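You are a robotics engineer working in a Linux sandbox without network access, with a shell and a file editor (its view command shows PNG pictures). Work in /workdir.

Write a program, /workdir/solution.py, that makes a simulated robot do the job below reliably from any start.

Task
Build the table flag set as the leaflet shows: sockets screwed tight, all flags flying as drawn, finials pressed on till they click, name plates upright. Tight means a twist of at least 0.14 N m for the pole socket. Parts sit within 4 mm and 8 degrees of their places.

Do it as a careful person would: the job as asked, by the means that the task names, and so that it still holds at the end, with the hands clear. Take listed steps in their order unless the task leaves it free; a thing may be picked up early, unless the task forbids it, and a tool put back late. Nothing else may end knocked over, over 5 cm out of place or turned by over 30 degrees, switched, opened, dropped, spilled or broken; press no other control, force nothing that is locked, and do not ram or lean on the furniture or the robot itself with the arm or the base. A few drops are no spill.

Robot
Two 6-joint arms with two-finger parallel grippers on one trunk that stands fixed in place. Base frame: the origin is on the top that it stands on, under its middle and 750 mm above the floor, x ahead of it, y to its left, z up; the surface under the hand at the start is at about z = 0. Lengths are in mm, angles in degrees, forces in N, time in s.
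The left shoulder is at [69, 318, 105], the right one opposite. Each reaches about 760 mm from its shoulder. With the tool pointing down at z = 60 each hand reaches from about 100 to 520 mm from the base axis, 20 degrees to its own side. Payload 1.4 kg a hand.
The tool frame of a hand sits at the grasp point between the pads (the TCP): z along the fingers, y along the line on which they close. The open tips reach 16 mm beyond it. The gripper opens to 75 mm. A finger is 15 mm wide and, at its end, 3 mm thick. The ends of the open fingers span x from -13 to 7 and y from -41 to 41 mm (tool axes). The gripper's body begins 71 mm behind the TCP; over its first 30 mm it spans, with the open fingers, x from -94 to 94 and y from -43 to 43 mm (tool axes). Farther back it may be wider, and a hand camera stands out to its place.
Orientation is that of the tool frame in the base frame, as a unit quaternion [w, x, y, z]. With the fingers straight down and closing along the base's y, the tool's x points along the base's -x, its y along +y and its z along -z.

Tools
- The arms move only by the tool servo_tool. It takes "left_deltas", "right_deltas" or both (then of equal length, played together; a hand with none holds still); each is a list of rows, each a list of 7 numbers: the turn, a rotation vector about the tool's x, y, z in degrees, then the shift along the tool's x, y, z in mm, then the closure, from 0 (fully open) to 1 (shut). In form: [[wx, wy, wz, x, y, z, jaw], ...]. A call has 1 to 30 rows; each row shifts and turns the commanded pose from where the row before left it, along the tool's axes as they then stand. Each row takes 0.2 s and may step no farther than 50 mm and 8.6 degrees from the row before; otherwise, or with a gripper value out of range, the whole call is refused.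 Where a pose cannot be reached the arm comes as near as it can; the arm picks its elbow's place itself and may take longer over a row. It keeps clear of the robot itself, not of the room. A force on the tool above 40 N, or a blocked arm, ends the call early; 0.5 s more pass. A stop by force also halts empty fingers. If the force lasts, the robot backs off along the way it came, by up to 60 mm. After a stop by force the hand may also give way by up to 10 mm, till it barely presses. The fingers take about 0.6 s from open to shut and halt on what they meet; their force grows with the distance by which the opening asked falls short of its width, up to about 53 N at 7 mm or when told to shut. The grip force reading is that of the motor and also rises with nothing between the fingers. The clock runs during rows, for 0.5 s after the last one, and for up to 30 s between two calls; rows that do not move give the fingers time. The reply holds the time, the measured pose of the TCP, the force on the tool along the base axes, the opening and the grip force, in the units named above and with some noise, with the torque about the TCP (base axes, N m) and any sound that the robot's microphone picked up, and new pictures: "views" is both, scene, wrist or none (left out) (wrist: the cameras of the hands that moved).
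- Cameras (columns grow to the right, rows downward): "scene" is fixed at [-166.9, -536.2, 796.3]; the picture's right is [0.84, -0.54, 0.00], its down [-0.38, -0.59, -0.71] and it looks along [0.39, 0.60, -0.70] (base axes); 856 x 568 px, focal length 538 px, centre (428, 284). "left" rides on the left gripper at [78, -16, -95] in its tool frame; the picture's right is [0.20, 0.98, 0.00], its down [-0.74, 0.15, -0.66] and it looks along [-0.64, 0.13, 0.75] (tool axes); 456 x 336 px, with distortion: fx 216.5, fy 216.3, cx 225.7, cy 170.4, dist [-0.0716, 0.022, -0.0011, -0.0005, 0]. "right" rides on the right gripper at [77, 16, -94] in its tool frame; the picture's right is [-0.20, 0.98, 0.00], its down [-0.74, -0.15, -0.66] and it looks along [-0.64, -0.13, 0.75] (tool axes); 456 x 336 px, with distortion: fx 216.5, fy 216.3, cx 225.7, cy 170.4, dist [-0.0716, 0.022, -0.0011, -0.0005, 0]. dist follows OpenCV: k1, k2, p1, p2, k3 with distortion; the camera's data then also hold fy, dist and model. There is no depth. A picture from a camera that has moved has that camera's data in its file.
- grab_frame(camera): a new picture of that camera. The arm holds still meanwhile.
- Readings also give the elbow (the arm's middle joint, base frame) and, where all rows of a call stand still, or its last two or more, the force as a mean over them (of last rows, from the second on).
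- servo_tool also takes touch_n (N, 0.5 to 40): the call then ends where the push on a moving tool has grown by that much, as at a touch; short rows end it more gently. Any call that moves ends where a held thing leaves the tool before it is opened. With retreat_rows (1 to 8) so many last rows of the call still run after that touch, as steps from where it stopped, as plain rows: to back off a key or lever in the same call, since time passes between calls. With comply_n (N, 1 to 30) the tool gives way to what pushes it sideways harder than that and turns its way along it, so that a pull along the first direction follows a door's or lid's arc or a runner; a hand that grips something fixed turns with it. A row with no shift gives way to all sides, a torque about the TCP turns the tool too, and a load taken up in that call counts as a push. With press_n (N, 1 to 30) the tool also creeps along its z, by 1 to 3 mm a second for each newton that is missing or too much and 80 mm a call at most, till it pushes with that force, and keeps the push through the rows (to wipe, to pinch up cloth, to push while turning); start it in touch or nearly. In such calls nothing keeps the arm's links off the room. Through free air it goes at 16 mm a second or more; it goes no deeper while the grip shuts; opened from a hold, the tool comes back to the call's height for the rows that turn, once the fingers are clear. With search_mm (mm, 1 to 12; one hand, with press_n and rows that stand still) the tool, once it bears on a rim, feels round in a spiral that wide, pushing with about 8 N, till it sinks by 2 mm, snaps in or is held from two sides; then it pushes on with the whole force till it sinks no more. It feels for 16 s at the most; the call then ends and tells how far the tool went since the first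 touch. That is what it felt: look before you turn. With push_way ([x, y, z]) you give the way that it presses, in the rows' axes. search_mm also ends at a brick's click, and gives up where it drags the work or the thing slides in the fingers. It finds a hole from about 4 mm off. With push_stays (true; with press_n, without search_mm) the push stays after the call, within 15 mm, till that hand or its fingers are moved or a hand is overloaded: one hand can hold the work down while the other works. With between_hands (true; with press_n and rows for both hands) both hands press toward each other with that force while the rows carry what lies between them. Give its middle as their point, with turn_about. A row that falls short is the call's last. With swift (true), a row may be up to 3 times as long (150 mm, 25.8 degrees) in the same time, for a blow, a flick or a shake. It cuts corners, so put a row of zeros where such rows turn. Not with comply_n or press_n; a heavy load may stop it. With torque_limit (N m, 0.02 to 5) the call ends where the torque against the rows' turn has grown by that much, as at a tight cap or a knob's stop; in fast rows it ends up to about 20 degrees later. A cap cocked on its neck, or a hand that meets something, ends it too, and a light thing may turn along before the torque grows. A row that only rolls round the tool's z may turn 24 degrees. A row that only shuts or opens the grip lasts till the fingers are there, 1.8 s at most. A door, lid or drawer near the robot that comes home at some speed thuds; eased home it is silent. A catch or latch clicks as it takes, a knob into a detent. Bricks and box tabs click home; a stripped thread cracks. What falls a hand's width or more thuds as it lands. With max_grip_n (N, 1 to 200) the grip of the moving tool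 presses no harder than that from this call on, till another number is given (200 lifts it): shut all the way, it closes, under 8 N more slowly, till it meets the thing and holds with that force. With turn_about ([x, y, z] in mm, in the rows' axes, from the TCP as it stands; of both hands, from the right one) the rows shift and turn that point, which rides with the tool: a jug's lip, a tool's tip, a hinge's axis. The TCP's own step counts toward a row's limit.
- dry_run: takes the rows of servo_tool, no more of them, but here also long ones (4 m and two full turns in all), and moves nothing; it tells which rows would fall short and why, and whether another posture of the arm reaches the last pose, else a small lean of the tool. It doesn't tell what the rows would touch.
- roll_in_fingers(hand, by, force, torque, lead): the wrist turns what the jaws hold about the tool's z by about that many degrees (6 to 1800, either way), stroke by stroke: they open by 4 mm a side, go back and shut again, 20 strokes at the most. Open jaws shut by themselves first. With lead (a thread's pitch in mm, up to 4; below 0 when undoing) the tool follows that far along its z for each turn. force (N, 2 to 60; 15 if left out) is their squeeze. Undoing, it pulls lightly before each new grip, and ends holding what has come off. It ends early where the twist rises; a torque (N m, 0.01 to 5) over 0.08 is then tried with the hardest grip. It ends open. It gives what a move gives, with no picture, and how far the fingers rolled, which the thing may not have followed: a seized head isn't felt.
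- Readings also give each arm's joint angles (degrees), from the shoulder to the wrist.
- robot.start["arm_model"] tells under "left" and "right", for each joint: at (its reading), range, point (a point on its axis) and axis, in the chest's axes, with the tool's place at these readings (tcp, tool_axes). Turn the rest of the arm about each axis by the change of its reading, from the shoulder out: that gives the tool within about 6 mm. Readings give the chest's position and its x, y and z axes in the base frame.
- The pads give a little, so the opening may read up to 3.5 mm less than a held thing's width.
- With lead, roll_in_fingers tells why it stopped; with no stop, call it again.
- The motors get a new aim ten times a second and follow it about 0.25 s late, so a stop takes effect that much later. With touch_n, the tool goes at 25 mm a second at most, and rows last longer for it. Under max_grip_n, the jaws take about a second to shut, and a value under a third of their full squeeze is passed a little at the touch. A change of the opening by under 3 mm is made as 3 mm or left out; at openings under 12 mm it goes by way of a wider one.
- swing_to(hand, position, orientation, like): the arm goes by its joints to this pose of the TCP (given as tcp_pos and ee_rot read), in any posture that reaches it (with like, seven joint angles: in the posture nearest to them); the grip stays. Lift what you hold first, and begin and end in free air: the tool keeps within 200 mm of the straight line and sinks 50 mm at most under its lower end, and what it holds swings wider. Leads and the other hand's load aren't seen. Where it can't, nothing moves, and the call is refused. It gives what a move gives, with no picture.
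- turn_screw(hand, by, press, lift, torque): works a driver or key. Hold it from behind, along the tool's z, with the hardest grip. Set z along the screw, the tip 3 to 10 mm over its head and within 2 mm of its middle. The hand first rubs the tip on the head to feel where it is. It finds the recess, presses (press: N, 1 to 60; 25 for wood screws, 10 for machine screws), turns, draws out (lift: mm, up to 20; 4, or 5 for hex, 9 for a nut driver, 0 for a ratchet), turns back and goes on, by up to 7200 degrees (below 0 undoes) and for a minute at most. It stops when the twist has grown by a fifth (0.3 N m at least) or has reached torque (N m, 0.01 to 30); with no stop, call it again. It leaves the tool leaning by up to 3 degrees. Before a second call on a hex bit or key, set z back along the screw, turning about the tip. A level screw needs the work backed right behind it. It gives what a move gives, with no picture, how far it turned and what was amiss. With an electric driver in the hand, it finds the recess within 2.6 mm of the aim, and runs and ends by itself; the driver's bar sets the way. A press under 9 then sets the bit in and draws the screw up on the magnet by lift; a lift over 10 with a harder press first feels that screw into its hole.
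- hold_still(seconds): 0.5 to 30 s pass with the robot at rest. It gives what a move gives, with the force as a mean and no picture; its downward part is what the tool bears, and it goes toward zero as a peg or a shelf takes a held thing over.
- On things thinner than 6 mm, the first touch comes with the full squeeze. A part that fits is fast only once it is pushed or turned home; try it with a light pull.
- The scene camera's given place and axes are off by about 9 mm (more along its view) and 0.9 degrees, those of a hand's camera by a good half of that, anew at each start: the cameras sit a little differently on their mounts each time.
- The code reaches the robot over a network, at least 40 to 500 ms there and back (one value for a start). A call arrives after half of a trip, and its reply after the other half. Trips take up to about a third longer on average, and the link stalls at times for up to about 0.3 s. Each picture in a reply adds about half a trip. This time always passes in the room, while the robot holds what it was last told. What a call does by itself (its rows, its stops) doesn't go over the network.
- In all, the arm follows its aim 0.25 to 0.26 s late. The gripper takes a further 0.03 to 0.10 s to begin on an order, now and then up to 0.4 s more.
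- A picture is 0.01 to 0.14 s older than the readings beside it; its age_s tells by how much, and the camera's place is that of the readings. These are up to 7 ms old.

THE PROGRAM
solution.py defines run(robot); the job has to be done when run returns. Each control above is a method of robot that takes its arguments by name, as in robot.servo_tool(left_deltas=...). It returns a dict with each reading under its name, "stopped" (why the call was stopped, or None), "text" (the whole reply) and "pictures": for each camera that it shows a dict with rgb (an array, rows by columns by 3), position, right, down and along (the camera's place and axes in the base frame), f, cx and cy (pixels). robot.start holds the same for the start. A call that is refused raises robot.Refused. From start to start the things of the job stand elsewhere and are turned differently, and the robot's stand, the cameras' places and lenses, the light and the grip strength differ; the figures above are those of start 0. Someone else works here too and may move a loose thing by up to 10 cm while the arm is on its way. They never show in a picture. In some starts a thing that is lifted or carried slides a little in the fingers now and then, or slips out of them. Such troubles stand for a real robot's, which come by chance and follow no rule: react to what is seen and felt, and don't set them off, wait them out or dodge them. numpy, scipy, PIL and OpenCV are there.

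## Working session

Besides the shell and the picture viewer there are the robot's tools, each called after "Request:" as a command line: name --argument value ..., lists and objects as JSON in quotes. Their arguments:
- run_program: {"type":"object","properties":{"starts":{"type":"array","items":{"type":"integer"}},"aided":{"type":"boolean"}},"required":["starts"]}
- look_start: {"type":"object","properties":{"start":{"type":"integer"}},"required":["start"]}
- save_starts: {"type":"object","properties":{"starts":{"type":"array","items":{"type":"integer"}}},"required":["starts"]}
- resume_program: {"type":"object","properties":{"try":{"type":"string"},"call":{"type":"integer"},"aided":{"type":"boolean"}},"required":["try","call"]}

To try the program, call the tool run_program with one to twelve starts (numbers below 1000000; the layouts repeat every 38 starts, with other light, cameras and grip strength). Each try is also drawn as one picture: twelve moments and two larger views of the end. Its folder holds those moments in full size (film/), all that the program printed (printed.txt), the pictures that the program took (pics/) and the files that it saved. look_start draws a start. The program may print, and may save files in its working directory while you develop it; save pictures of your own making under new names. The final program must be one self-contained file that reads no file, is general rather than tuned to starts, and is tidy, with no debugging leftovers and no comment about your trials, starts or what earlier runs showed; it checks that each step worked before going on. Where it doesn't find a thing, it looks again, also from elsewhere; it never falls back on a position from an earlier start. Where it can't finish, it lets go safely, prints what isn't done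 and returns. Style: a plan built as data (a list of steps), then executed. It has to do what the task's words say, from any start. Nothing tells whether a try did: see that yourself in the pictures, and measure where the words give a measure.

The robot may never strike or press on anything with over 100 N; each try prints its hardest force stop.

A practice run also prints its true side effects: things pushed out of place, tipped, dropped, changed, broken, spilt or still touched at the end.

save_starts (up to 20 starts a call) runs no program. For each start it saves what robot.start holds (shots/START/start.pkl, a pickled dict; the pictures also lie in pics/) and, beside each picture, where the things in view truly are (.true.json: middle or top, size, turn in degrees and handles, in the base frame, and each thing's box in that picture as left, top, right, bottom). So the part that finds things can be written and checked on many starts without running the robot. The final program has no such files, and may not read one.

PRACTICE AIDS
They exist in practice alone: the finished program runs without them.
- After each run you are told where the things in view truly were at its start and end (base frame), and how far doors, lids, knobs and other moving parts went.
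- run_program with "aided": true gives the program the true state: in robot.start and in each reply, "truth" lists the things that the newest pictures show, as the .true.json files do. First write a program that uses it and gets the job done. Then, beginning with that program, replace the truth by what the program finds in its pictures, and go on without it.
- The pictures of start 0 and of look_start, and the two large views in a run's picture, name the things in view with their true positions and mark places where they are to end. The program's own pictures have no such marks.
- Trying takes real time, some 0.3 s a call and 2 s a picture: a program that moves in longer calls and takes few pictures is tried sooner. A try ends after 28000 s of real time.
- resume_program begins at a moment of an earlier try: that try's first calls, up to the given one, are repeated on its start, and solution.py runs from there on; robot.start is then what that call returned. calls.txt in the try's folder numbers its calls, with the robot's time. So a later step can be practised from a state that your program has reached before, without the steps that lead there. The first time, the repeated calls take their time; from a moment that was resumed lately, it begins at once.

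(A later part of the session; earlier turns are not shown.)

```bash
cd /workdir; cat src/i_cell.py src/g_planning.py src/h_parts.py
```

```text
# ---------------------------------------------------------------- the work cell

# Joint angles of the left arm; the right arm takes them mirrored.
PARKED = (30, -25, 85, 70, 0, 0)
SURVEY = ((42, -41, 109, 82, 9, 39), (63, -22, 107, 71, -5, 91), (2, -12, 104, 81, -37, 80), (-57, -21, 107, 74, -23, 103),
          (-35, 22, 62, 62, 15, 35), (-35, -25, 105, 75, 0, -15), (-66, 34, 34, 76, -41, -102), (-50, 1, 121, -13, -29, -101),
          (-62, -3, 92, 60, -6, -100), (-56, -33, 105, 79, -2, -93), (0, -35, 105, 80, 0, 0), (5, 5, 80, 66, -8, -30),
          (9, -11, 102, 80, 34, -104), (70, -16, 111, 72, 46, -97))
MAST = obstacle("mast", [Solid([(x + dx, y, z) for x, z in ((0, 0), (0, 80), (-330, 620)) for dx in (-45, 45) for y in (-45, 45)])])
FEET = [obstacle("arm foot", [box((-40, 40), (-102, 102), (0, 20))], shift(60, 300 * side)) for side in SIDES.values()]
UNSEEN = obstacle("room not yet seen", [box((215, 600), (130, 900), (0, 185)), box((140, 600), (-900, 900), (0, 120)),
                                     Solid([(x, y, z) for y in (-500, 600) for x, z in ((455, 0), (540, 330), (800, 0), (800, 330))])])


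def mirrored(posture, side):
    return np.array(posture, float) * (side, 1, 1, 1, side, side)


class Cell:
    """Both arms and what is known to stand around them."""

    def __init__(self, robot):
        self.robot = robot
        self.arms = [Arm(robot, name) for name in SIDES]
        self.things = [MAST, *FEET, UNSEEN]
        self.busy, self.views, self.bare = None, [], None
        self.zones = []  # room that the arms keep out of for the time being
        self.mounted = {}  # the parts that are on the base, by their kind and place
        self.lost, self.troubles = set(), 0  # the things that seem to have moved; the troubles of the step at hand
        self.rng = np.random.default_rng(1)

    def other(self, arm):
        return self.arms[1 - self.arms.index(arm)]

    def space(self, arm, hand=None, skip=()):
        """The arm's room once the other arm is parked, unless that one is busy where it is."""
        other = self.other(arm)
        things = [thing for thing in self.things + self.zones if thing not in skip and thing is not arm.held and thing is not other.held]
        posture = other.joints if other is self.busy else mirrored(PARKED, other.side)
        return Space(arm, things, other, posture, arm.hand(max(arm.width, arm.opening)) if hand is None else hand)

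    def holder(self, thing):
        return next((arm for arm in self.arms if arm.held is thing), None)

    def all(self, *kinds):
        return [thing for thing in self.things if thing.kind in kinds]

    @property
    def base(self):
        return self.all(BASE)[0]

    def loose(self, *kinds):
        """The parts of these kinds that are not yet on the base."""
        return [thing for thing in self.all(*kinds) if thing not in self.mounted.values()]

    def others(self, *but):
        return [thing for thing in self.things if thing not in but and thing is not UNSEEN]

    def park(self, arm):
        posture = mirrored(PARKED, arm.side)
        if np.abs(arm.joints - posture).max() > 7:
            other, space = self.other(arm), self.space(arm)
            self.take_route(arm, Space(arm, space.things, other, other.joints, space.hand), posture)

    def go(self, arm, posture, opening=None):
        """Takes an arm to a posture through free air; the fingers go to the opening on the way."""
        if self.other(arm) is not self.busy:
            self.park(self.other(arm))
        space = self.space(arm, None if opening is None else arm.hand(max(opening, arm.width)))
        self.take_route(arm, space, posture, opening)

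    def take_route(self, arm, space, posture, opening=None):
        """Moves an arm by a free way. One that has lost its aim gets into the open first; where it won't follow, the way is planned anew."""
        for _ in range(6):
            if space.clearance(arm.joints)[0] > 8:
                arm.renew_aim(200)
            stops = space.route(arm.joints, posture)
            if stops is None:
                break
            if arm.stale == np.inf:
                line = np.linspace(arm.joints, stops[0], 30)
                stops = [line[np.r_[space.clearance(line[:-1]) > 11, True].argmax()]]
            arm.opening = arm.opening if opening is None else opening
            if arm.travel(stops) and np.allclose(stops[-1], posture):
                return
        raise Trouble(f"the {arm.name} arm finds no free way")

    def rise(self, arm):
        """Takes an arm straight up out of whatever stands round it, before anything has been seen."""
        start = arm.tool
        outward = np.cross(unit((start[:3, 3] - arm.build.root[:3, 3]) * (1, 1, 0)), UP)
        tools = np.array([nudge(start, np.r_[(z - start[2, 3]) * UP, outward * np.interp(z, (start[2, 3], 145, 250), (0, 3, 36))])
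                          for z in np.linspace(start[2, 3], 250, 9)[1:]])
        path = arm.solve(tools)
        arm.opening = OPENING
        arm.follow(path[np.isfinite(path).all(1)])
        arm.renew_aim()

    def calibrate(self):
        """Looks round with both hands, finds how the arms truly stand, and gives the points of the room that were matched."""
        for arm in self.arms:
            self.rise(arm)
        views = []
        for arm in self.arms:
            own = []
            for posture in SURVEY:
                self.go(arm, mirrored(posture, arm.side))
                own.append(arm.look())
            arm.build = Build(arm.side, find_mount(arm.side, own))
            for view in own:
                arm.place_view(view)
            views += own
        builds, points, miss = fit_builds([arm.build for arm in self.arms], views)
        print(f"arms calibrated on {len(points)} points, {miss:.2f} pixels off")
        for arm, build in zip(self.arms, builds):
            arm.build = build
            arm.gains = table_gains([arm.place_view(view) for view in views if view.side == arm.side])
        self.views = views
        self.change_frame(np.eye(4))
        return points

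    def change_frame(self, change, things=()):
        for arm in self.arms:
            arm.build.root = change @ arm.build.root
            for view in self.views:
                if view.side == arm.side:
                    arm.place_view(view)
        for thing in things:
            thing.pose = change @ thing.pose

    def sight_lines(self, eyes, point, skip=()):
        """Which of the eyes have a free line of sight to the point."""
        free, pieces = np.ones(len(eyes), bool), [piece for thing in self.others(*skip) for piece in thing.pieces()]
        if self.busy:
            pieces += gripper_pieces(self.busy.tool, self.busy.width)
            balls = np.concatenate([self.busy.body(self.busy.joints), moved_balls(self.busy.tool, self.busy.hand(0, load=False)[2 * len(FINGER_BALLS):])])
            for share in np.linspace(0.2, 1, 9):
                free &= (length((point + share * (eyes - point))[:, None] - balls[:, :3]) > balls[:, 3] + 12).all(1)
        for solid, T in pieces:
            start = carry(inverse(T), [point])[0]
            if solid.distance(start) > 1:
                free &= solid.entry(start, carry(inverse(T), eyes) - start) > 1
        return free

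    def look_at(self, point, distance, arms=None, skip=(), apart_from=(), square_to=None, elevation=55):
        """A picture of a point from about that distance, from another side than some views, or square to one."""
        choices = []
        for arm in arms or [a for a in self.arms if a is not self.busy]:
            count = 1500
            swing = np.degrees(np.arctan2(*(point - arm.build.root[:3, 3])[1::-1]))
            pitch, tip, roll, out, across, farther = self.rng.uniform((75, -65, -110, -75, -25, 0.85), (205, 65, 110, -35, 25, 1.5), (count, 6)).T
            tools = turn(Z, swing) @ turn(Y, pitch) @ turn(X, tip) @ turn(Z, roll)
            eye = arm.build.camera[:3, 3]
            ways = unit(np.column_stack([out, across * 0.6, np.full(count, 45.0)]) + (45, 0, 0) - eye)
            rays = np.einsum("nij,nj->ni", tools[:, :3, :3], ways)
            eyes = point - rays * distance * farther[:, None]
            tools[:, :3, 3] = eyes - tools[:, :3, :3] @ eye
            postures = arm.solve(tools)
            costs = (np.abs(postures - arm.joints).max(1) / 60 + 3 * np.abs(farther - 1)
                     + np.abs(np.degrees(np.arcsin(-rays[:, 2])) - elevation) / 25)
            for view in apart_from:
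                costs += 4 * ramp(rays @ unit(point - view.camera[:3, 3]), 0.6, 1)
            if square_to is not None:
                costs += 6 * (rays @ unit(point - square_to.camera[:3, 3])) ** 2
            good = np.flatnonzero((arm.leeway(postures) > 3) & self.sight_lines(eyes, point, skip))
            good = good[np.argsort(costs[good])][:250]
            if len(good):
                good = good[self.space(arm, None if arm.held else arm.hand(OPENING)).clearance(postures[good]) > TRAVEL_MARGIN]
            choices += [(costs[k], arm, postures[k]) for k in good[:2]]
        for _, arm, posture in sorted(choices, key=lambda choice: choice[0]):
            try:
                self.go(arm, posture, None if arm.held else OPENING)
                return arm.look()
            except Trouble as trouble:
                print(trouble)
        raise Trouble("no camera gets to see the place")


def table_gains(views):
    """The factors that make the table top neutral grey in one camera's pictures."""
    spots = np.column_stack(grid(np.arange(110, 450, 12), np.arange(-600, 600, 12), [0]))
    colours = np.concatenate([sample(view.rgb, pixels[None])[0] for view in views
                              for pixels in [to_pixels(carry(inverse(view.camera), spots))]]).astype(float)
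    colours = colours[(colours.min(1) > 70) & (colours[:, 2] > 0.78 * colours[:, 0])]
    return 150 / np.median(colours, 0)


# ---------------------------------------------------------------- keeping clear

FAR = 30.0  # clearances beyond this all count the same
TRAVEL_MARGIN = 14.0
RETREATS = ((0, 35), (40, 0), (0, 80), (40, 60), (90, 0), (0, 140), (90, 120))  # back along the fingers, and up
JOINT_WEIGHTS = np.array([1.3, 1.3, 1.1, 1, 1, 0.9])


def gap_to_things(balls, things):
    """For each set of balls (..., n, 4), the least gap to the table and the things."""
    flat = balls.reshape(-1, 4)
    gaps = np.minimum(flat[:, 2] - flat[:, 3], FAR)
    lows, highs = (flat[:, :3] - flat[:, 3:] - FAR).T.copy(), (flat[:, :3] + flat[:, 3:] + FAR).T.copy()
    low_all, high_all = lows.min(1), highs.max(1)
    for thing in things:
        low, high = thing.bounds()
        if (low < high_all).all() and (high > low_all).all():
            near = np.flatnonzero(np.all([(lows[k] < high[k]) & (highs[k] > low[k]) for k in range(3)], 0))
            if len(near):
                gaps[near] = np.minimum(gaps[near], thing.distance(flat[near, :3]) - flat[near, 3])
    return gaps.reshape(balls.shape[:-1]).min(-1)


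def gap_between(some, others):
    apart = length(some[..., :, None, :3] - others[..., None, :, :3]) - some[..., :, None, 3] - others[..., None, :, 3]
    return apart.min((-1, -2))


class Space:
    """The room that one arm has: things stand in it, and the other arm keeps still in the given posture."""

    def __init__(self, arm, things, other, other_joints, hand):
        self.arm, self.things, self.hand = arm, things, hand
        rough = other.hand(other.width)[2 * len(FINGER_BALLS) - 1:]
        self.other = np.concatenate([other.body(other_joints), moved_balls(other.frames(other_joints)[6], np.concatenate([rough, FINGER_HULL]))])

    def gaps(self, q):
        """For each posture, the least gap to what stands round the arm, and that to itself or to a posture that it must avoid."""
        q = np.atleast_2d(q)
        if len(q) > 400:
            return np.concatenate([self.gaps(part) for part in np.array_split(q, len(q) // 300 + 1)])
        frames, body = self.arm.frames(q), self.arm.body(q)
        tool, wrist = frames[:, 6], carry(inverse(self.arm.build.root), frames[:, 4, :3, 3])
        hand, guarded = moved_balls(tool, self.hand), moved_balls(tool, GUARDED_HULL)
        rough = np.concatenate([hand[:, 2 * len(FINGER_BALLS)::2], hand[:, 2 * len(FINGER_BALLS) + len(HAND_BALLS)][:, None],
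                                moved_balls(tool, FINGER_HULL)], 1)
        outer = [gap_to_things(np.concatenate([hand, body[:, 4:]], 1), self.things), gap_between(np.concatenate([rough, body[:, 6:]], 1), self.other) - 10]
        own = [gap_between(rough, body[:, :12]) - 4, gap_between(guarded, body[:, 2:3]), gap_between(guarded, GUARDED_FEET),
               1.5 * (q[:, 2] - 25), length(wrist[:, :2]) - 60]  # the last two: the elbow stretched, the wrist over the first joint
        shunned = [2 * (length((q - posture) * JOINT_WEIGHTS) - 10) for posture in self.arm.shunned]
        return np.column_stack([np.min(outer, 0), np.min(own + shunned, 0)])

    def clearance(self, q):
        return self.gaps(q).min(1)

    def route(self, start, goal, margin=TRAVEL_MARGIN):
        """Postures through which the arm gets from start to goal in straight lines of its joints, or None."""
        arm, ends = self.arm, np.array([start, goal])
        end_tools, end_gaps = arm.frames(ends)[:, 6], self.gaps(ends)

        def advance(a, b):
            """How far the way from one posture to another is free."""
            line = np.linspace(a, b, int(np.abs(a - b).max() / 1.6) + 3)
            for first in range(0, len(line), 24):
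                tools = arm.frames(line[first:first + 24])[:, 6]
                away = length(tools[:, None, :3, 3] - end_tools[:, :3, 3]) + 50 * length(tools[:, None, :3, Z] - end_tools[:, :3, Z])
                tight = (self.gaps(line[first:first + 24]) < np.minimum(margin, (end_gaps - 1.5 + 0.12 * away[..., None]).min(1))).any(1)
                if tight.any():
                    return line[int(0.8 * (first + tight.argmax()))]
            return b

        def grow(tree, target):
            chain = tree[length((np.array([chain[-1] for chain in tree]) - target) * JOINT_WEIGHTS).argmin()]
            longer = chain + [advance(chain[-1], target)]
            tree += [longer] * int(np.abs(longer[-1] - chain[-1]).max() > 2)
            return longer

        def shortened(chain):
            last = next((k for k in range(len(chain) - 1, 1, -1) if advance(chain[0], chain[k]) is chain[k]), 1)
            return [chain[last]] + (shortened(chain[last:]) if last < len(chain) - 1 else [])

        if advance(start, goal) is goal:
            return [goal]
        rng, trees, routes = np.random.default_rng(0), ([[start]], [[goal]]), []
        for count in range(900):
            own, other = trees[count % 2], trees[1 - count % 2]
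            root = own[rng.integers(len(own)) * (count >= 2 * len(RETREATS))][-1]
            if count < 2 * len(RETREATS) or rng.random() < 0.4:
                tool, (back, up) = arm.frames(root)[6], RETREATS[count // 2 % len(RETREATS)]
                target = arm.solve(nudge(tool, np.r_[up * UP - back * tool[:3, Z], 0, 0, 0] + rng.normal(size=6) * (count > 30) * (15, 15, 15, 8, 8, 8)))
            else:
                target = root + rng.choice([0, 0.5]) * (ends.mean(0) - root) + rng.normal(size=6) * rng.choice([8, 16, 30]) - (0, 10, 0, 5, 0, 0)
            if np.isfinite(target).all():
                one = grow(own, np.clip(target, JOINT_LOW + arm.build.zero + 3, JOINT_HIGH + arm.build.zero - 3))
                two = grow(other, one[-1])
                if two[-1] is one[-1]:
                    routes.append(shortened((one + two[-2::-1])[::1 - count % 2 * 2]))
            if len(routes) * count > 60:
                break
        if not routes and margin > 8:
            return self.route(start, goal, margin - 3.5)
        return min(routes, key=lambda stops: (length(np.diff([start] + stops, axis=0) * JOINT_WEIGHTS) + 25).sum(), default=None)


# ---------------------------------------------------------------- the set's parts
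# A part's frame sits at the middle of its foot, z up. The base's x runs to the right as the leaflet shows it.

BASE_TOP, STUD_TOP, SLOT_TOP, BOARD_TOP, HOLDER_TOP = 22.0, 33.0, 30.0, 8.0, 34.0
STUDS = ((-135, 18), (-30, 18), (75, 18))
SLOTS = ((-95, -30), (110, -30))
HOLDERS = ((-60, 70), (0, 70), (60, 70))
RACKS = ((0, -90), (0, -55))
PLINTH = Solid([(x * (164.7 - short), y * (44.4 - narrow), z) for x in (1, -1) for y in (1, -1) for z, short, narrow in
                ((0, 0.6, 0.6), (0.6, 0, 0.6), (0.6, 0.6, 0), (19.2, 0, 1.8), (19.2, 1.8, 0), (21, 1.8, 1.8))], "mahogany")
BASE = Kind("base", [PLINTH] + [lathe([(21, 2.6), (33.5, 2.6)], "steel", at) for at in STUDS]
            + [box((x - 48.6, x + 48.6), (y - 6.7, y + 6.7), *layer) for x, y in SLOTS for layer in (((21, 29.6),), ((29.65, 29.7), "brass"))],
            ("mahogany", "brass"), rims=[box((x - 46.1, x + 46.1), (y - 3.5, y + 3.5), (29.75, 29.8), "rim") for x, y in SLOTS])
SLAB = box((-99.4, 99.4), (-109.6, 109.6), (0, BOARD_TOP), "wood")
BOARD = Kind("board", [SLAB], ("wood",))
POLE_BOARD = Kind("pole board", [SLAB] + [lathe([(BOARD_TOP, 10), (HOLDER_TOP, 10)], None, at) for at in HOLDERS], ("wood",))
FLAG_BOARD = Kind("flag board", [SLAB] + [lathe([(BOARD_TOP, 4), (33, 4)], None, (x, 83)) for x in (-60, 0, 60)]
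                  + [box((x - 50, x + 50), (y - 7, y + 7), (BOARD_TOP, 18)) for x, y in RACKS], ("wood",))
SOCKET = Kind("socket", [lathe([(0, 13.5), (14, 13.5)], "brass"), lathe([(14, 8.65), (38, 8.65)], "brass")],
              ("brass",), ((0, 0), (0, 101), (0, 180)), [rim(38.05, 8.6), rim(38.15, 4.2), rim(-0.05, 13.4), rim(-0.15, 3), rim(14.05, 13.4)])
FINIAL = Kind("finial", [lathe([(0, 7.15), (9, 7.2), (12, 7.75), (15, 7.6), (18, 6.2), (27.5, 0.3)], "brass")],
              ("brass",), ((0, 0), (0, 86), (0, 106)), [rim(-0.05, 7.1), rim(-0.15, 4.3)])
POLE = Kind("pole", [lathe([(0, 3.85), (157, 3.85), (158, 3.1)], "steel"), lathe([(78.6, 6.4), (82.8, 6.4)], "steel")])
POLE_END = lathe([(-13, 3.85), (-1, 3.85), (0, 3.1)], "steel")
BARE_TOP = Kind("pole top", [POLE_END, lathe([(-50, 3.85), (-13, 3.85)], "steel"), lathe([(-158, 3.85), (-50, 3.85)])], rims=[rim(0.05, 3.2)])
CLAD_TOP = Kind("pole top", [POLE_END, lathe([(-38, 7.3), (-15, 7.3)], "sleeve"), lathe([(-75, 7.3), (-38, 7.3)])], rims=[rim(0.05, 3.2)])


def flag(name, bands, emblem=None):
    """A flag from its bands as (bottom, top, colour) and its emblem as (x, z, half width, half height, colour)."""
    solids = [lathe([(0, 7.3), (60, 7.3)], "pale")] + [box((7, 90.8), (-0.6, 0.6), band[:2], band[2]) for band in bands]
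    if emblem:
        x, z, wide, high, colour = emblem
        solids.append(Solid([(x + wide * np.cos(a), y, z + high * np.sin(a)) for a in np.radians(range(0, 360, 30)) for y in (-0.7, 0.7)], colour))
    return Kind(name, solids, tuple(dict.fromkeys(solid.colour for solid in solids[1:] + solids[:1])), ((0, 0), (90, 0), (-90, 0)), [rim(-0.05, 7.2)])


FLAGS = (flag("Chinese flag", [(2, 58, "red")], (21, 44.5, 5, 5, "brass")),
         flag("office flag", [(10.5, 58, "blue"), (6.5, 10.5, "brass"), (2, 6.5, "blue")], (48.5, 36, 17, 14, "pale")),
         flag("German flag", [(20.7, 39.3, "red"), (2, 20.7, "brass"), (39.3, 58, "black")]))
PLATES = (Kind("China plate", [box((-44.7, 44.7), (-1.9, 1.9), (0, 34.2), "brass")], ("brass",)),
          Kind("Germany plate", [box((-44.7, 44.7), (-1.9, 1.9), (0, 34.2), "steel")]))
PARTS = (SOCKET, POLE, FINIAL, *FLAGS, *PLATES)

HEAP = Solid([(15 + long * np.cos(a), wide * np.sin(a), z) for z, long, wide in ((45, 135, 100), (95, 120, 90), (150, 60, 50))
              for a in np.radians(range(0, 360, 30))])
TRAY = Kind("laundry tray", [box((-145.5, 145.5), (-109.5, 109.5), (0, 61), "grey"), HEAP])
LEADS = Kind("tray of leads", [box((-107, 107), (-258, 258), (0, 10.5), "black")], ("black",))
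LEAFLET = Kind("leaflet", [box((-230, 230), (0, 325), (-25, 3))])
```

```bash
cd /workdir; cat src/f_arm.py src/r_plates.py src/s_plan.py src/q_finials.py
```

```text
# ---------------------------------------------------------------- the arms

STIFFNESS = np.radians([80, 80, 80, 10, 10, 10])  # N m per degree
SHAKE = np.outer((1.5, -1.1, 0.7, -0.3, 0), (0.35, 0.65, -0.45, -0.5, -0.55, 0.45))
ROW_MM, ROW_DEGREES = 48.0, 8.3
SHORTFALL = re.compile(r"\(row (\d+): .*?short by ([\d.]+) mm")


def friction(q):
    """Degrees that each joint trails its aim."""
    return np.array([0.25, 0.27, 0.1, 0.48, 0.48, 0.43]) + (0, 0.09, 0.13, 0.02, 0.03, 0) * np.abs(weight_torques(q)) / STIFFNESS


def eased(count):
    """Shares of a way, from its first step to its end, that begin and end gently."""
    steps = np.minimum(1, np.minimum(np.arange(count) + 0.8, np.arange(count)[::-1] * 0.8 + 0.3) / 2.2)
    return np.cumsum(steps) / steps.sum()


class Arm:
    """One arm. It is told true poses; it turns them into what the motors must read, and leads their friction."""

    def __init__(self, robot, name):
        self.robot, self.name, self.side = robot, name, SIDES[name]
        self.stated_root = shift(60, 300 * self.side)
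        self.build = Build(self.side, np.eye(4))
        self.gains = np.ones(3)
        self.held, self.grips, self.grasp, self.taken = None, None, None, None
        self.opening = OPENING
        self.way, self.bias = np.zeros(6), np.zeros(6)
        self.stale = np.inf  # rows since the commanded pose was set afresh; endless once it is no longer known
        self.shunned, self.heard = [], ""  # postures that the robot wouldn't take; sounds
        self.take_readings(robot.start)
        self.aim, self.arrived = self.read, self.tool

    def take_readings(self, reply):
        self.reply = reply
        angles, mirror = reply[f"{self.name}_joint angles"], -self.side
        read = np.array([mirror * angles[0], angles[1], angles[3], angles[4], mirror * (angles[5] - 90), mirror * angles[6]])
        frames = links(self.stated_root, read)
        rates = np.radians(1000 * np.array([joint_torques(frames, frames[6, :3, 3], way) for way in np.eye(3)]))
        miss = reply[f"{self.name}_tcp_pos"] - frames[6, :3, 3]
        self.read = read + rates.T @ np.linalg.solve(rates @ rates.T + 12 * np.eye(3), miss)
        self.heard += reply.get("heard") or ""
        if self.held is not None:
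            self.held.pose = self.tool @ inverse(self.grasp)
        self.width, self.force = reply[f"{self.name}_gripper_width"], np.array(reply[f"{self.name}_wrist_force"])

    @property
    def joints(self):
        return self.build.true_joints(self.read, self.way)

    @property
    def tool(self):
        return self.frames(self.joints)[6]

    def frames(self, q):
        return links(self.build.root, q, self.build.tool)

    def solve(self, tool):
        return solve_joints(self.build.root, tool, self.build.tool)

    def leeway(self, q):
        """Degrees left to the nearest joint limit; far below 0 where there is no posture."""
        read = q - self.build.zero
        return np.nan_to_num(np.minimum(read - JOINT_LOW, JOINT_HIGH - read).min(-1), nan=-99)

    def steps(self, aims):
        """The tool's steps from each of these joint aims to the next, as shift and turn."""
        tools = links(self.stated_root, np.clip(aims, JOINT_LOW + 0.3, JOINT_HIGH - 0.3))[:, 6]
        return untwist(inverse(tools[:-1]) @ tools[1:])

    def rows(self, steps):
        jaw = float(np.clip(1 - self.opening / OPENING, 0, 1))
        return {f"{self.name}_deltas": [[*map(float, step[3:]), *map(float, step[:3]), jaw] for step in steps]}

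    def first_short(self, aims):
        """The number of the first of these aims that the robot says it would fall short of, or None."""
        asked = np.unique(np.linspace(0, len(aims) - 1, 30).round().astype(int))
        short = SHORTFALL.search(self.robot.dry_run(**self.rows(self.steps([self.aim, *aims[asked]])))["text"])
        return asked[int(short[1]) - 1] if short else None

    def drive(self, aims, **options):
        """Sends the joints through these aims, and tells why they were stopped, if they were."""
        steps = []
        for aim in np.clip(aims, JOINT_LOW + 0.3, JOINT_HIGH - 0.3):
            splits = (self.steps(np.linspace(self.aim, aim, count)) for count in itertools.count(2))
            steps += list(next(split for split in splits if length(split[:, :3]).max() < ROW_MM and length(split[:, 3:]).max() < ROW_DEGREES))
            self.aim = aim
        for first in range(0, len(steps), 30):
            self.take_readings(self.robot.servo_tool(**self.rows(steps[first:first + 30]), **options))
            short = SHORTFALL.search(self.reply["text"])
            stop = self.reply["stopped"] or short and float(short[2]) >= 3 and "the pose is out of its reach"
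            self.stale += np.inf if stop or short else len(steps[first:first + 30])
            if stop:
                self.aim = self.read
                self.shunned += [self.joints] * bool(short)
                return stop
        return None

    def servo(self, aims, **options):
        stop = self.drive(aims, **options)
        if stop:
            raise Trouble(f"the {self.name} arm was stopped: {stop}")

    def renew_aim(self, after=0):
        """Sets the commanded pose afresh if it has drifted for so many rows, or is not known. Only for use in free air."""
        if self.stale < after:
            return
        aim = np.clip(self.read, JOINT_LOW + 1, JOINT_HIGH - 1)
        tool, mirror = links(self.stated_root, aim)[6], -self.side
        like = [mirror * aim[0], aim[1], 0, aim[2], aim[3], mirror * aim[4] + 90, mirror * aim[5]]
        reply = self.robot.swing_to(hand=self.name, position=tool[:3, 3].tolist(), like=[float(a) for a in like],
                                    orientation=np.roll(Rotation.from_matrix(tool[:3, :3]).as_quat(), 1).tolist())
        self.aim, self.stale, self.bias = aim, 0, np.zeros(6)
        self.take_readings(reply)

    def aims_for(self, path):
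        """Aims that take the joints through true angles in spite of their friction, and the way that each then went last."""
        last, way, aims = self.joints, self.way, []
        lead = np.clip(self.aim - self.read, -friction(last) - 0.4, friction(last) + 0.4)
        for q, usual in zip(path, friction(path)):
            most = np.maximum(usual, np.abs(lead) - 0.03 * np.abs(q - last))
            lead = np.clip(lead + 2 * (q - last), np.where(lead < 0, -most, -usual), np.where(lead > 0, most, usual))
            way, last = np.clip(way + (q - last) / 0.15, -1, 1), q
            aims.append(self.build.read_joints(q, way) + lead)
        return np.array(aims), way

    def follow(self, path, **options):
        """Moves through true joint angles, a row for each."""
        aims, self.way = self.aims_for(np.array(path))
        self.servo(aims, **options)

    def travel(self, stops):
        """Moves in straight lines of the joints through the given postures, and tells whether it got there.

        Of a way that the robot wouldn't follow, no more is tried than the very beginning."""
        path, last = [], self.joints
        for stop in stops:
            tools = self.frames(np.linspace(last, stop, 8))[:, 6]
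            steps = untwist(inverse(tools[:-1]) @ tools[1:])
            rows = max(7 * length(steps[:, :3]).max() / 44, 7 * length(steps[:, 3:]).max() / 7.6, np.abs(stop - last).max() / 7)
            path += list(last + (stop - last) * eased(int(rows) + 4)[:, None])
            last = stop
        aims, way = self.aims_for(np.array(path))
        short = self.first_short(aims)
        if short is not None:
            if short < 3:
                self.drive(aims[:5])
            else:
                self.shunned.append(path[short])
            return False
        self.way = way
        self.servo(aims)
        self.bias, self.arrived = np.zeros(6), self.tool
        if np.abs(self.aim - self.read).max() < 3:
            return True
        self.aim, self.stale = self.read, np.inf
        return False

    def postures(self, tools):
        path = self.solve(tools)
        if self.leeway(path).min() < -1.5:
            raise Trouble(f"the {self.name} arm can't reach that far")
        return path

    def glide(self, goal, step=10.0, **options):
        """Moves the tool in a straight line, by at most step mm a row."""
        way = offset(goal, self.tool)
        count = int(max(length(way[:3]), 2.5 * length(way[3:])) / step + 2.5)
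        self.follow(self.postures(nudge(self.tool, way * eased(count)[:, None])), **options)

    def settle(self, posture):
        """Shakes the joints loose from their friction round a posture."""
        self.servo(self.build.read_joints(posture, 0) + SHAKE)
        self.way = np.zeros(6)

    def line_up(self, goal, way, within, tries=3, point=(0, 0, 0)):
        """Comes up to a pose along a way, after shaking the joints loose, till a point of the tool is near enough to its line.

        Tells how near that is."""
        path = self.postures(pose(position=np.outer(np.linspace(-9, 0, 5), way)) @ goal)
        going = np.clip((path[-1] - path[0]) / 0.7, -1, 1)
        wanted = self.build.read_joints(path, going)
        for gain in (0.7, 0.5, 0.4, 0.4)[:tries]:
            self.servo(np.concatenate([wanted[0] + SHAKE, wanted[1:] + friction(path[-1]) * going]) + self.bias)
            self.way, self.bias = going, np.clip(self.bias + gain * (wanted[-1] - self.read), -2, 2)
            miss = carry(self.tool, [point])[0] - carry(goal, [point])[0]
            miss = length(miss - 0.6 * (miss @ way) * way)
            if miss < within:
                break
        print("      line up", gain, miss, self.bias, self.stale)
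        return miss

    def push_offset(self, q, force):
        """What to add to the joint aims for the fingertips to push straight down with a force."""
        frames = self.frames(q)
        return joint_torques(frames, carry(frames[..., 6, :, :], [(0, 0, 9)])[..., 0, :], -force * UP) / STIFFNESS

    def set_opening(self, opening, **options):
        self.opening = opening
        self.servo([self.aim] * 2, **options)

    def look(self):
        """A new picture from this hand, at rest."""
        self.servo([self.aim], views="wrist")
        pictures = self.reply.get("pictures") or {}
        if self.name not in pictures:
            pictures = self.robot.grab_frame(camera=self.name)["pictures"]
        view = View(pictures[self.name])
        view.side, view.read, view.way, view.width = self.side, self.read, self.way, self.width
        return self.place_view(view)

    def place_view(self, view):
        tool = self.frames(self.build.true_joints(view.read, view.way))[6]
        view.place(tool, tool @ self.build.camera, self.gains)
        return view

    def body(self, q):
        """The balls of the arm's links, without the gripper."""
        frames = self.frames(q)
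        return np.concatenate([moved_balls(frames[..., k, :, :], balls) for k, balls in enumerate(LINK_BALLS)], -2)

    def hand(self, width, load=True):
        """The balls of the gripper and of what it holds, in tool axes."""
        balls = gripper_balls(self.side, width)
        if load and self.held is not None:
            balls = np.concatenate([balls, moved_balls(inverse(self.grasp), self.held.kind.balls)])
        return balls


# ---------------------------------------------------------------- name plates

PLATE_GRIPS = Grips(PLATES[0], 3.8, 18, 45, lambda x, height, tilt, depth: (x / 25) ** 2 + (tilt / 50) ** 2,
                    (-28, -14, 0, 14, 28), [25], (0, 180), np.arange(-80, 81, 10), [8])
PLATE_SEATED = 22.0
DIP = 7.0  # degrees by which a plate's first corner goes ahead
LEVELLING = ((4.5, DIP), (4, 4), (3, 1), (2, -1, 2), (2, -1, -2), (1, 0))  # mm along the slot, degrees of dip and of yaw


def plate_errand(cell, plate, k):
    back, half_turn = grid((0, 3, 5.5, 8, 11), (0, 180))
    goals = seat(cell, SLOTS[k], SLOT_TOP) @ turn(X, back) @ shift(z=PLATE_SEATED - SLOT_TOP) @ turn(Z, half_turn)

    def move(arm, grips, grasps, costs):
        return cheapest_move(cell, arm, plate, grips, grasps, costs, goals, (back / 6) ** 2, LIFT)

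    return Errand(plate, (PLATE_GRIPS,), LIFT, move)


def stand_plate(cell, k):
    """Dips one corner of a name plate into its slot, slides it to the slot's end, and lowers the other corner."""
    if (PLATES[k], k) in cell.mounted:
        return check_seat(cell, PLATES[k], k)
    move = fetch(cell, PLATES[k], plate_errand, k)
    arm, plate, level = move.arm, move.arm.held, inverse(cell.base.pose) @ move.goal
    corner = np.sign((arm.grasp @ arm.build.camera)[X, 3]) * np.array([45, 0, 0])

    def dipped(along, angle, yaw=0):
        return cell.base.pose @ level @ shift(*corner + along * unit(corner)) @ turn(Z, yaw) @ turn(Y, np.sign(corner[X]) * angle) @ shift(*-corner)

    move.goal = dipped(-8, DIP)
    insert(cell, move, cell.base, SLOT_TOP - PLATE_SEATED, (5, 1.3), 6)
    level = level @ shift(y=carry(inverse(dipped(0, 0)) @ plate.pose, [corner])[0, Y])
    arm.glide(dipped(4.5, DIP) @ arm.grasp, 3)
    for stop in LEVELLING:
        push(arm, 7, dipped(*stop) @ arm.grasp, max_grip_n=20)
        print("    pushed to", stop, offset(arm.tool, dipped(0, 0) @ arm.grasp), arm.width)
    if arm.tool[2, 3] > (dipped(0, 0) @ arm.grasp)[2, 3] + 3:
        raise Trouble(f"the {plate.kind.name} doesn't go down into its slot")
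    push(arm, 0)
    let_go(arm)
    plate.pose, cell.mounted[plate.kind, k] = seat(cell, SLOTS[k], PLATE_SEATED), plate
    withdraw(arm)
    check_seat(cell, plate.kind, k, arm.look())


# ---------------------------------------------------------------- the plan

@dataclass(eq=False)
class Step:
    """One piece of the job, and the kind of part and the place that it is about.

    Stages come in the leaflet's order; within a stage, the order is free."""
    stage: int
    text: str
    action: callable
    kind: Kind = None
    place: int = None
    done: bool = False
    troubles: int = 0


def make_plan():
    places = list(enumerate(("China", "office", "Germany")))
    return [Step(0, "look round", survey),
            Step(1, "find the parts", take_stock),
            *(Step(2, f"screw the {name} socket tight", fit_socket, SOCKET, k) for k, name in places),
            *(Step(3, f"stand the {name} pole in its socket", place_pole, POLE, k) for k, name in places),
            *(Step(4, f"fly the {name} flag", fit_flag, FLAGS[k], k) for k, name in places[::-1]),
            *(Step(5, f"press on the {name} finial", press_finial, FINIAL, k) for k, name in places),
            *(Step(6, f"stand the {kind.name} in its slot", stand_plate, kind, k) for k, kind in enumerate(PLATES)),
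            Step(7, "check that all flags still fly as drawn", check_flags)]


MOST_TROUBLES = 6


def attempt(robot, text, action, *arguments):
    """Does something, and tells whether it worked."""
    try:
        action(*arguments)
        return True
    except (Trouble, robot.Refused, ArithmeticError, LookupError, ValueError) as trouble:
        print(f"{text}: {trouble}")
        return False


def back_off(cell, arm):
    """Takes a hand out of its work, the way it came, and sees what it still holds."""
    tight = cell.space(arm).clearance(arm.joints)[0] < 8
    if arm.held is not None and gripping(arm):
        if tight:
            arm.glide(shift(z=np.clip(arm.arrived[2, 3] - arm.tool[2, 3], 12, 100)) @ arm.tool, 4)
    elif tight:
        if arm.held is None and arm.opening == 0 and arm.width > 3:
            let_go(arm)
        withdraw(arm, 30)
    if arm.held is not None:
        check_grip(arm)


def recover(cell, afresh):
    """Gets ready for another try after trouble; to begin afresh, the hands put down what they hold."""
    cell.busy, cell.zones = None, []
    for arm in cell.arms:
        attempt(cell.robot, "back off", back_off, cell, arm)
    for thing in list(cell.lost):
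        seats = [place for place, part in cell.mounted.items() if part is thing]
        attempt(cell.robot, f"find the {thing.kind.name}", *((check_seat, cell, *seats[0]) if seats else (find_again, cell, thing)))
    cell.lost.clear()
    for arm in cell.arms:
        if arm.held is not None and afresh(arm.held):
            attempt(cell.robot, "put the part down", put_away, cell, arm)


def open_steps(cell, steps):
    """The steps still to do, the next one first. A part that has left its seat opens its step again."""
    held = [arm.held.kind for arm in cell.arms if arm.held]
    return sorted((step for step in steps if not step.done or step.kind and (step.kind, step.place) not in cell.mounted),
                  key=lambda step: (step.stage, step.kind not in held, step.troubles))


def carry_out(cell, steps):
    while (step := next(iter(open_steps(cell, steps)), None)) and step.troubles < MOST_TROUBLES:
        cell.troubles = step.troubles
        step.done = attempt(cell.robot, step.text, step.action, cell, *[step.place] * bool(step.kind))
        if not step.done:
            step.troubles += 1
            recover(cell, lambda part: step.troubles % 2 == 0 and len(part.kind.rests) > 1)


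def clear_hands(cell):
    recover(cell, lambda part: True)
    for arm in cell.arms:
        attempt(cell.robot, "park", cell.park, arm)


def run(robot):
    cell, steps = Cell(robot), make_plan()
    carry_out(cell, steps)
    clear_hands(cell)
    left = [step.text for step in open_steps(cell, steps)]
    print("not done: " + "; ".join(left) if left else "the flag set is built")


# ---------------------------------------------------------------- finials

FINIAL_GRIPS = Grips(FINIAL, 15.2, 27, 25, lambda x, height, tilt, depth: ((height - 10) / 4) ** 2 + (tilt / 60) ** 2 + ((depth - 7) / 7) ** 2,
                     [0], (7, 9.5, 12), ROUND, np.arange(-135, 136, 7.5), (3, 6, 9.5, 11, 12.5))
FINIAL_END_GRIPS = Grips(FINIAL, 27.5, 40, 10, lambda x, height, tilt, depth: 2 + ((depth - 6) / 7) ** 2,
                         [0], [0], (0, 180), np.arange(-180, 180, 7.5), (6, 9.5, 12), shift(z=13.75) @ turn(X, 90))
FINIAL_RESTS = ((FINIAL.rests[0], (0, 8, -8, 15, -15)), (FINIAL.rests[1], (0, -11, 10, -22, 20)))
FINIAL_SEATED = POLE_TOP - 9
PRESSES = (9, 15, 20, 24, 27, 30, 33)


def lowest_tip(grasps, width):
    """How low the fingers reach beside the part that they hold, in its frame."""
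    tips = moved_balls(grasps, gripper_balls(1, width)[:2 * len(FINGER_BALLS)])
    return np.where(length(tips[..., :2]) < width / 2 + 4, tips[..., 2] - tips[..., 3], 99).min(-1)


def leaning_top(cell, k):
    """Where a pole's top is to be expected: the weight of the cloth tips it a little in its socket."""
    return seat(cell, STUDS[k], POLE_TOP) @ shift(x=3.5)


def finial_errand(cell, finial, k):
    goals = all_round(leaning_top(cell, k) @ shift(z=FINIAL_SEATED - POLE_TOP))

    def move(arm, grips, grasps, costs):
        fit = (lean(grasps) > 100) & (lowest_tip(grasps, grips.width) > -2) & (grips is FINIAL_GRIPS)
        return cheapest_move(cell, arm, finial, grips, grasps[fit], costs[fit], goals, 0, LIFT, force=27)

    return Errand(finial, (FINIAL_GRIPS,), LOW_LIFT, move, FINIAL_RESTS)


def press_finial(cell, k):
    """Puts a finial on a pole and presses ever harder till it is heard to click."""
    if (FINIAL, k) in cell.mounted:
        return
    move = fetch(cell, FINIAL, finial_errand, k)
    arm, finial = move.arm, move.arm.held
    arm.heard = ""
    insert(cell, move, Thing(CLAD_TOP, leaning_top(cell, k)), POLE_TOP - FINIAL_SEATED, (1.2, 1.2), 8, watched=True)
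    arm.set_opening(0, max_grip_n=200)
    entered = arm.tool[:3, 3]
    for force in PRESSES:
        if "snap" in arm.heard or length(arm.tool[:3, 3] - entered) > 16:
            break
        push(arm, force)
        print("    press", force, arm.tool[:3, 3] - entered, arm.force, arm.width, arm.heard)
    push(arm, 0)
    if "snap" not in arm.heard:
        arm.glide(shift(z=20) @ arm.tool, 4)
        raise Trouble("the finial doesn't click")
    arm.settle(arm.solve(pose(arm.tool[:3, :3], entered - 2.5 * UP)))
    let_go(arm)
    finial.pose, cell.mounted[FINIAL, k] = leaning_top(cell, k) @ shift(z=FINIAL_SEATED - POLE_TOP), finial
    withdraw(arm)
```

```bash
cd /workdir; cat src/h_search.py src/k_stock.py
```

```text
# ---------------------------------------------------------------- finding things

SHOWY = (BASE, SOCKET, FINIAL, TRAY, *FLAGS, *PLATES)


def best_views(views, point, radius, count):
    """Views that show much of a ball round a point, from near and from different sides."""
    ball = point + radius * np.array([(0, 0, 0), (1, 0, 0), (-1, 0, 0), (0, 1, 0), (0, -1, 0), (0, 0, 0.3)])
    ways = np.array([view.camera[:3, 3] - point for view in views])
    worth, chosen = np.array([view.shows(ball) for view in views]) / (length(ways) + radius), []
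    least = 0.2 * worth.max()
    while len(chosen) < count and worth.max() > least:
        chosen.append(worth.argmax())
        worth *= 1 - 0.4 * ramp(unit(ways) @ unit(ways[chosen[-1]]), 0.9, 1)
        worth[chosen[-1]] = 0
    return [views[k] for k in chosen]


def colour_spots(views, colour, height, width, low, high):
    """The places at that height, best first, where the views agree on a patch of the colour up to that wide."""
    step = max(2.5, width / 12)
    points = np.dstack(np.broadcast_arrays(*np.meshgrid(np.arange(low[0], high[0], step), np.arange(low[1], high[1], step)), float(height)))
    total, voters = 0, 1e-3
    for view in views:
        weight = (200 / (length(points - view.camera[:3, 3]) + 50)) ** 3
        votes, say = view.votes(colour, view.pixels(points))
        total, voters = total + weight * votes, voters + weight * say
    share = cv2.GaussianBlur(np.float32(ramp(total / voters, -0.6, 0.8) * (voters > 0.03)), (0, 0), width / step / 3.5)
    patch = cv2.morphologyEx(share, cv2.MORPH_TOPHAT, np.ones((int(3 * width / step) | 1,) * 2, np.uint8))
    peaks = (patch >= cv2.dilate(patch, np.ones((int(width / step) | 1,) * 2, np.uint8))) & (patch > 0.04)
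    return points[peaks][np.argsort(-patch[peaks])]


def agreement(kind, poses, views, stride=1):
    """For each pose, how well the views show the kind's colours where its surface would be; about 1 at best."""
    total, weights = 0, 1e-9
    for view in views:
        to_camera, votes, voters, whole = inverse(view.camera) @ poses, 0, 0, 1e-9
        for colour, skin in kind.skin.items():
            local, normals = carry(to_camera, skin[::stride, :3]), skin[::stride, 3:] @ np.swapaxes(to_camera[:, :3, :3], 1, 2)
            facing = np.maximum(-np.einsum("nij,nij->ni", normals, local), 0) / length(local) * stride / kind.area
            vote, say = view.votes(colour, to_pixels(local))
            votes, voters, whole = votes + (facing * vote).sum(1), voters + (facing * say).sum(1), whole + facing.sum(1)
        weight = 200 / length(view.camera[:3, 3] - poses[:, :3, 3].mean(0))
        total = total + weight * np.maximum(votes, -0.3 * voters)
        weights = weights + weight * (0.2 * whole + 0.8 * voters) * (0.8 + 0.2 / whole)
    return total / weights


def rough_poses(kind, spot, views):
    """A few resting poses near a spot that go best with the colours in the views, and the best one's agreement."""
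    reach = kind.size.max()
    steps = np.linspace(-0.35, 0.35, 3 if reach < 50 else 6) * min(reach, 120)
    x, y, z, yaw, rest = grid(steps, steps, (0, BOARD_TOP)[:1 + (reach < 150)], np.arange(0, 360, 20 if reach < 50 else 12), range(len(kind.rests)))
    poses = shift(spot[0] + x, spot[1] + y, z) @ turn(Z, yaw) @ kind.rests[rest]
    hopeful = np.argsort(-agreement(kind, poses, views[:4], stride=4 if reach < 50 else 12))[:400]
    poses, groups = poses[hopeful], (rest * 4 + yaw // 90)[hopeful]
    scores = agreement(kind, poses, views, stride=2)
    order = np.argsort(-scores)
    return scores.max(), poses[order[np.sort(np.unique(groups[order], return_index=True)[1])[:6]]]


def match_colours(kind, poses, views):
    """The best three of the poses, each moved about till it goes best with the colours in the views."""
    reach, tilts, rng = kind.size.max(), 0.6 * (len(kind.rests) > 1), np.random.default_rng(0)
    spread = np.r_[np.array([1, 1, max(tilts, 0.15)]) * min(reach / 7, 12), np.array([tilts, tilts, 1]) * min(12, 900 / reach)]
    poses = poses @ shift(*kind.middle)
    for count, scale in zip(np.linspace(6, 3, 12).astype(int), np.geomspace(1, 0.08, 12)):
        poses = poses[:count]
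        moves = rng.normal(size=(len(poses), 30, 6)) * (rng.random((len(poses), 30, 6)) < 0.5) * spread * scale
        moves[:, 0] = 0
        tried = nudge(poses[:, None], moves)
        tried[..., 2, 3] -= np.minimum(carry(tried, kind.corners - kind.middle)[..., 2].min(-1) + 3, 0)
        scores = agreement(kind, tried.reshape(-1, 4, 4) @ shift(*-kind.middle), views, 1 + (scale > 0.3)).reshape(len(poses), -1)
        poses = tried[np.arange(len(poses)), scores.argmax(1)][np.argsort(-scores.max(1))]
    return poses @ shift(*-kind.middle)


def fit_thing(kind, start, views, others, slack=None, reaches=(7, 4, 3, 2), pivot=None):
    """The thing with its outline fitted to the views, scored from 0 to about 1 by edges and colours."""
    slack = (5, 5, 5) + (min(15, 800 / kind.size.max()),) * 3 if slack is None else slack
    near = [other for other in others if other.distance(carry(start, [kind.middle]))[0] < 200 and other.kind is not LEAFLET]
    blockers = [piece for other in near for piece in other.pieces()]
    fit = fit_outline(kind.drawn, start, views, slack, blockers, reaches, pivot=kind.middle if pivot is None else pivot)
    colours = agreement(kind, fit.pose[None], views)[0] if kind.colours else fit.support
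    return Thing(kind, fit.pose, float(np.sqrt(fit.support * max(colours, 0.01)) * ramp(fit.count, 0, 30)), fit.support if fit.count > 12 else np.nan)


def right_way_round(thing, views, others):
    """The best of the poses in which a thing with much the same outline could be lying."""
    if thing.kind in FLAGS:
        flips = [shift(49, 0, 30) @ turn(axis, 180) @ shift(-49, 0, -30) for axis in (X, Y, Z)]
    elif thing.kind is BASE:
        flips = [shift(x) @ turn(Z, half_turn) for x in (0, -12, 12, -24, 24) for half_turn in (0, 180)][1:]
    elif thing.kind in (BOARD, POLE_BOARD, FLAG_BOARD):
        flips = [turn(Z, 90)]
    else:
        flips = [shift(*thing.kind.middle) @ turn(X, 180) @ shift(*-thing.kind.middle)]
    return max([thing] + [fit_thing(thing.kind, thing.pose @ flip, views, others) for flip in flips], key=Thing.merit)


def second_opinions(thing, views, others):
    """The thing fitted afresh round the same place: from every way in which it may rest or, if it has no colour, by its edges alone."""
    kind = thing.kind
    if not kind.colours:
        starts = [best_shift(kind.drawn, thing.pose, views, 20)]
    else:
        poses = shift(*thing.middle()[:2], BOARD_TOP / 2) @ turn(Z, np.arange(0, 360, 20)) @ kind.rests[:, None]
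        starts = [match_colours(kind, some, views)[0] for some in poses.reshape(-1, 6, 4, 4)]
    return [fit_thing(kind, start, views, others) for start in starts]


def search(kind, views, low, high, others, count=1):
    """Things of a kind that the views show between two corners of the table, the likeliest first; the others are known."""
    reach = kind.size.max()
    views = [view.without([other for other in others if other.kind in SHOWY]) for view in views]
    heights, seeds, found = carry(kind.rests, [kind.middle])[:, 0, 2] + BOARD_TOP / 2, [], []
    for height in (heights.min(), heights.max()) if np.ptp(heights) > 10 else (heights.mean(),):
        for colour in kind.colours[:1 + (kind is FLAGS[2])]:
            for spot in colour_spots(views, colour, height, 0.6 * reach, low, high)[:2 * count + 2]:
                near = best_views(views, spot, 0.3 * reach, 6 if reach < 50 else 9)
                if near:
                    seeds.append((*rough_poses(kind, spot, near), near))
    for score, poses, near in sorted(seeds, key=lambda seed: -seed[0])[:2 * count + 1]:
        if score > 0 and all(thing.score < 0.6 or thing.distance(carry(poses[0], [kind.middle]))[0] > 4 for thing in found):
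            best = max((fit_thing(kind, start, near, others) for start in match_colours(kind, poses, near)), key=Thing.merit)
            found.append(right_way_round(best, near, others))
    found.sort(key=lambda thing: -thing.score - 0.5 * thing.merit())
    return [thing for k, thing in enumerate(found) if all(length(thing.middle() - better.middle()) > 0.4 * reach for better in found[:k])][:count]


def find_tray(views):
    """The tray of laundry, if there is one: its heap shows by its colour, its walls by their edges."""
    for spot in colour_spots(views, "brass", 95, 170, (60, -900), (800, 900))[:1]:
        near, heap = best_views(views, spot, 100, 9), [(HEAP, shift(spot[0] - 10, spot[1] + 15))]
        fits = [fit_outline(TRAY.solids[:1], shift(spot[0] + x, spot[1] + y), near, (20, 20, 2, 0.3, 0.3, 5), heap, (12, 8, 5, 3, 2))
                for x, y in zip(*grid((-15, 5, 25), (0, 20, 40)))]
        yield Thing(TRAY, max(fits, key=lambda fit: fit.support).pose)


def find_leads(views):
    """The black tray of leads, if one lies along the table's far side."""
    poses = shift(*grid(np.arange(440, 700, 20), np.arange(-800, 801, 25)))
    start = poses[agreement(LEADS, poses, views, 8).argmax()]
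    near = best_views(views, start[:3, 3] - (60, 0, 0), 150, 9)
    fits = [fit_outline(LEADS.solids, shift(x, y) @ start, near, (20, 30, 1, 0.2, 0.2, 5), reaches=(14, 9, 5, 3, 2))
            for x, y in zip(*grid((-10, 10), (-25, 0, 25)))]
    yield from [Thing(LEADS, fit.pose) for fit in sorted(fits, key=lambda fit: fit.support)[-1:] if fit.support > 0.5]


def find_leaflet(points):
    """The leaflet, as the steep plane that holds most of the matched points beyond the work."""
    points = points[(points[:, 2] > 15) & (points[:, 2] < 400) & (points[:, 0] > 330) & (points[:, 0] < 800) & (np.abs(points[:, 1]) < 650)]
    if len(points) < 30:
        return
    a, b, c = points[np.random.default_rng(0).integers(len(points), size=(3, 3000))]
    normals = unit(np.cross(b - a, c - a))
    on = (np.abs(points @ normals.T - (normals * a).sum(1)) < 4) & (np.abs(normals[:, 2]) < 0.7) & (length(normals) > 0.5)
    points = points[on[:, on.sum(0).argmax()]]
    middle = points.mean(0)
    front = np.linalg.svd(points - middle, full_matrices=False)[2][2]
    front *= -np.sign(front[0])
    across = unit(np.cross(UP, front))
    up = np.cross(front, across)
    along = (points - middle) @ across
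    along = along[np.abs(along - np.median(along)) < 300]
    yield Thing(LEAFLET, pose(np.column_stack([across, up, front]), middle + across * np.percentile(along, (2, 98)).mean() - up * middle[2] / up[2]))


def bare_table(views):
    """Points of the table within easy reach where the views show nothing but its top."""
    points = np.dstack(np.broadcast_arrays(*np.meshgrid(np.arange(130, 440, 10), np.arange(-480, 480, 10)), 0.0))
    votes, voters = np.sum([view.votes("pale", view.pixels(points)) for view in views], 0)
    bare = cv2.erode(np.uint8(votes > -0.3 * voters), np.ones((5, 5), np.uint8))
    return points[::2, ::2][bare[::2, ::2] > 0]


def levelling(flat_things):
    """The change of frame that puts the feet of these things on z = 0."""
    feet = np.concatenate([carry(thing.pose, np.column_stack(grid((-1, 1), (-1, 1), [0])) * thing.kind.size * 0.4) for thing in flat_things])
    slope_x, slope_y, height = np.linalg.lstsq(np.column_stack([feet[:, :2], np.ones(len(feet))]), feet[:, 2], rcond=None)[0]
    return twist((0, 0, -height, -np.degrees(slope_y), np.degrees(slope_x), 0))


# ---------------------------------------------------------------- taking stock

TABLE = np.array([(0, -750), (580, 750)])
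SURE = 0.5  # the score from which a thing counts as found


def look_again(cell, point, views, distance=230):
    """One more view of a point, from a side that the given views don't have, if a camera can get there."""
    try:
        cell.views.append(cell.look_at(point, distance, apart_from=views))
        return cell.views[-1:]
    except Trouble as trouble:
        print(trouble)
        return []


def find_for_sure(cell, kind, count, low, high):
    """So many things of a kind. Where they don't show clearly, the hands look closer, and then all over the area."""
    spots = [np.array([x, y, 10]) for x in np.linspace(low[0], high[0], 4)[1:-1] for y in np.arange(low[1] + 80, high[1], 160)]
    checked, extra = [], []
    for _ in range(len(spots) + 2 * count + 2):
        found = search(kind, cell.views, low, high, cell.others(), count)
        doubtful = [thing.middle() for thing in found if thing.score < SURE]
        if len(found) == count and not doubtful:
            return found
        fresh = [spot for spot in doubtful if sum(length(spot - old) < 40 for old in checked) < 2] or spots
        if not fresh:
            break
        checked.append(fresh.pop(0))
        extra += look_again(cell, checked[-1], extra[-1:])
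    if len(found) < count or found[-1].score < 0.25:
        raise Trouble(f"not every {kind.name} is to be seen")
    return found


def furnish_boards(cell, boards):
    """Tells the two boards apart by what stands on them, and adds them with their poles and plates."""
    def dressed(board, half_turn, kind, loads, places):
        stand = Thing(kind, board.pose @ turn(Z, half_turn), board.score)
        starts = [stand.pose @ shift(x, y, BOARD_TOP) for x, y in places]
        return [stand] + [fit_thing(load, start, best_views(cell.views, carry(start, [load.middle])[0], 40, 7), [stand], (2,) * 6, (5, 3, 2))
                          for load, start in zip(loads, starts)]

    for kind, loads, places in ((FLAG_BOARD, PLATES, RACKS), (POLE_BOARD, (POLE,) * 3, HOLDERS)):
        board, things = max(((board, dressed(board, half_turn, kind, loads, places)) for board in boards for half_turn in (0, 180)),
                            key=lambda choice: sum(thing.score for thing in choice[1]))
        boards.remove(board)
        cell.things += things


def survey(cell):
    """Calibrates the arms, and finds what stands round the work."""
    points = cell.calibrate()
    cell.things += [*find_leaflet(points), *find_tray(cell.views), *find_leads(cell.views)]


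def take_stock(cell):
    cell.things = [MAST, *FEET, UNSEEN, *cell.all(LEAFLET, TRAY, LEADS)]
    cell.things += find_for_sure(cell, BASE, 1, *TABLE)
    flags = []
    for _ in FLAGS:
        rest = [kind for kind in FLAGS if kind not in [flag.kind for flag in flags]]
        flags += sorted((flag for kind in rest for flag in search(kind, cell.views, *TABLE, cell.others() + flags)), key=lambda flag: flag.score)[-1:]
    cell.things += flags
    furnish_boards(cell, find_for_sure(cell, BOARD, 2, *TABLE))
    cell.change_frame(levelling(cell.all(BASE, POLE_BOARD, FLAG_BOARD)), cell.others(MAST, *FEET))
    cell.things.remove(UNSEEN)
    cell.bare = bare_table(cell.views)
    middle = cell.all(POLE_BOARD)[0].pose[:2, 3]
    for kind in (SOCKET, FINIAL):
        cell.things += find_for_sure(cell, kind, 3, middle - 250, middle + 250)
    for kind in FLAGS:
        if not any(flag.score > 0.7 * SURE for flag in cell.all(kind)):
            cell.things = cell.others(*cell.all(kind))
            middle = cell.all(FLAG_BOARD)[0].pose[:2, 3]
            cell.things += find_for_sure(cell, kind, 1, middle - 300, middle + 300)
    cell.views = []
```

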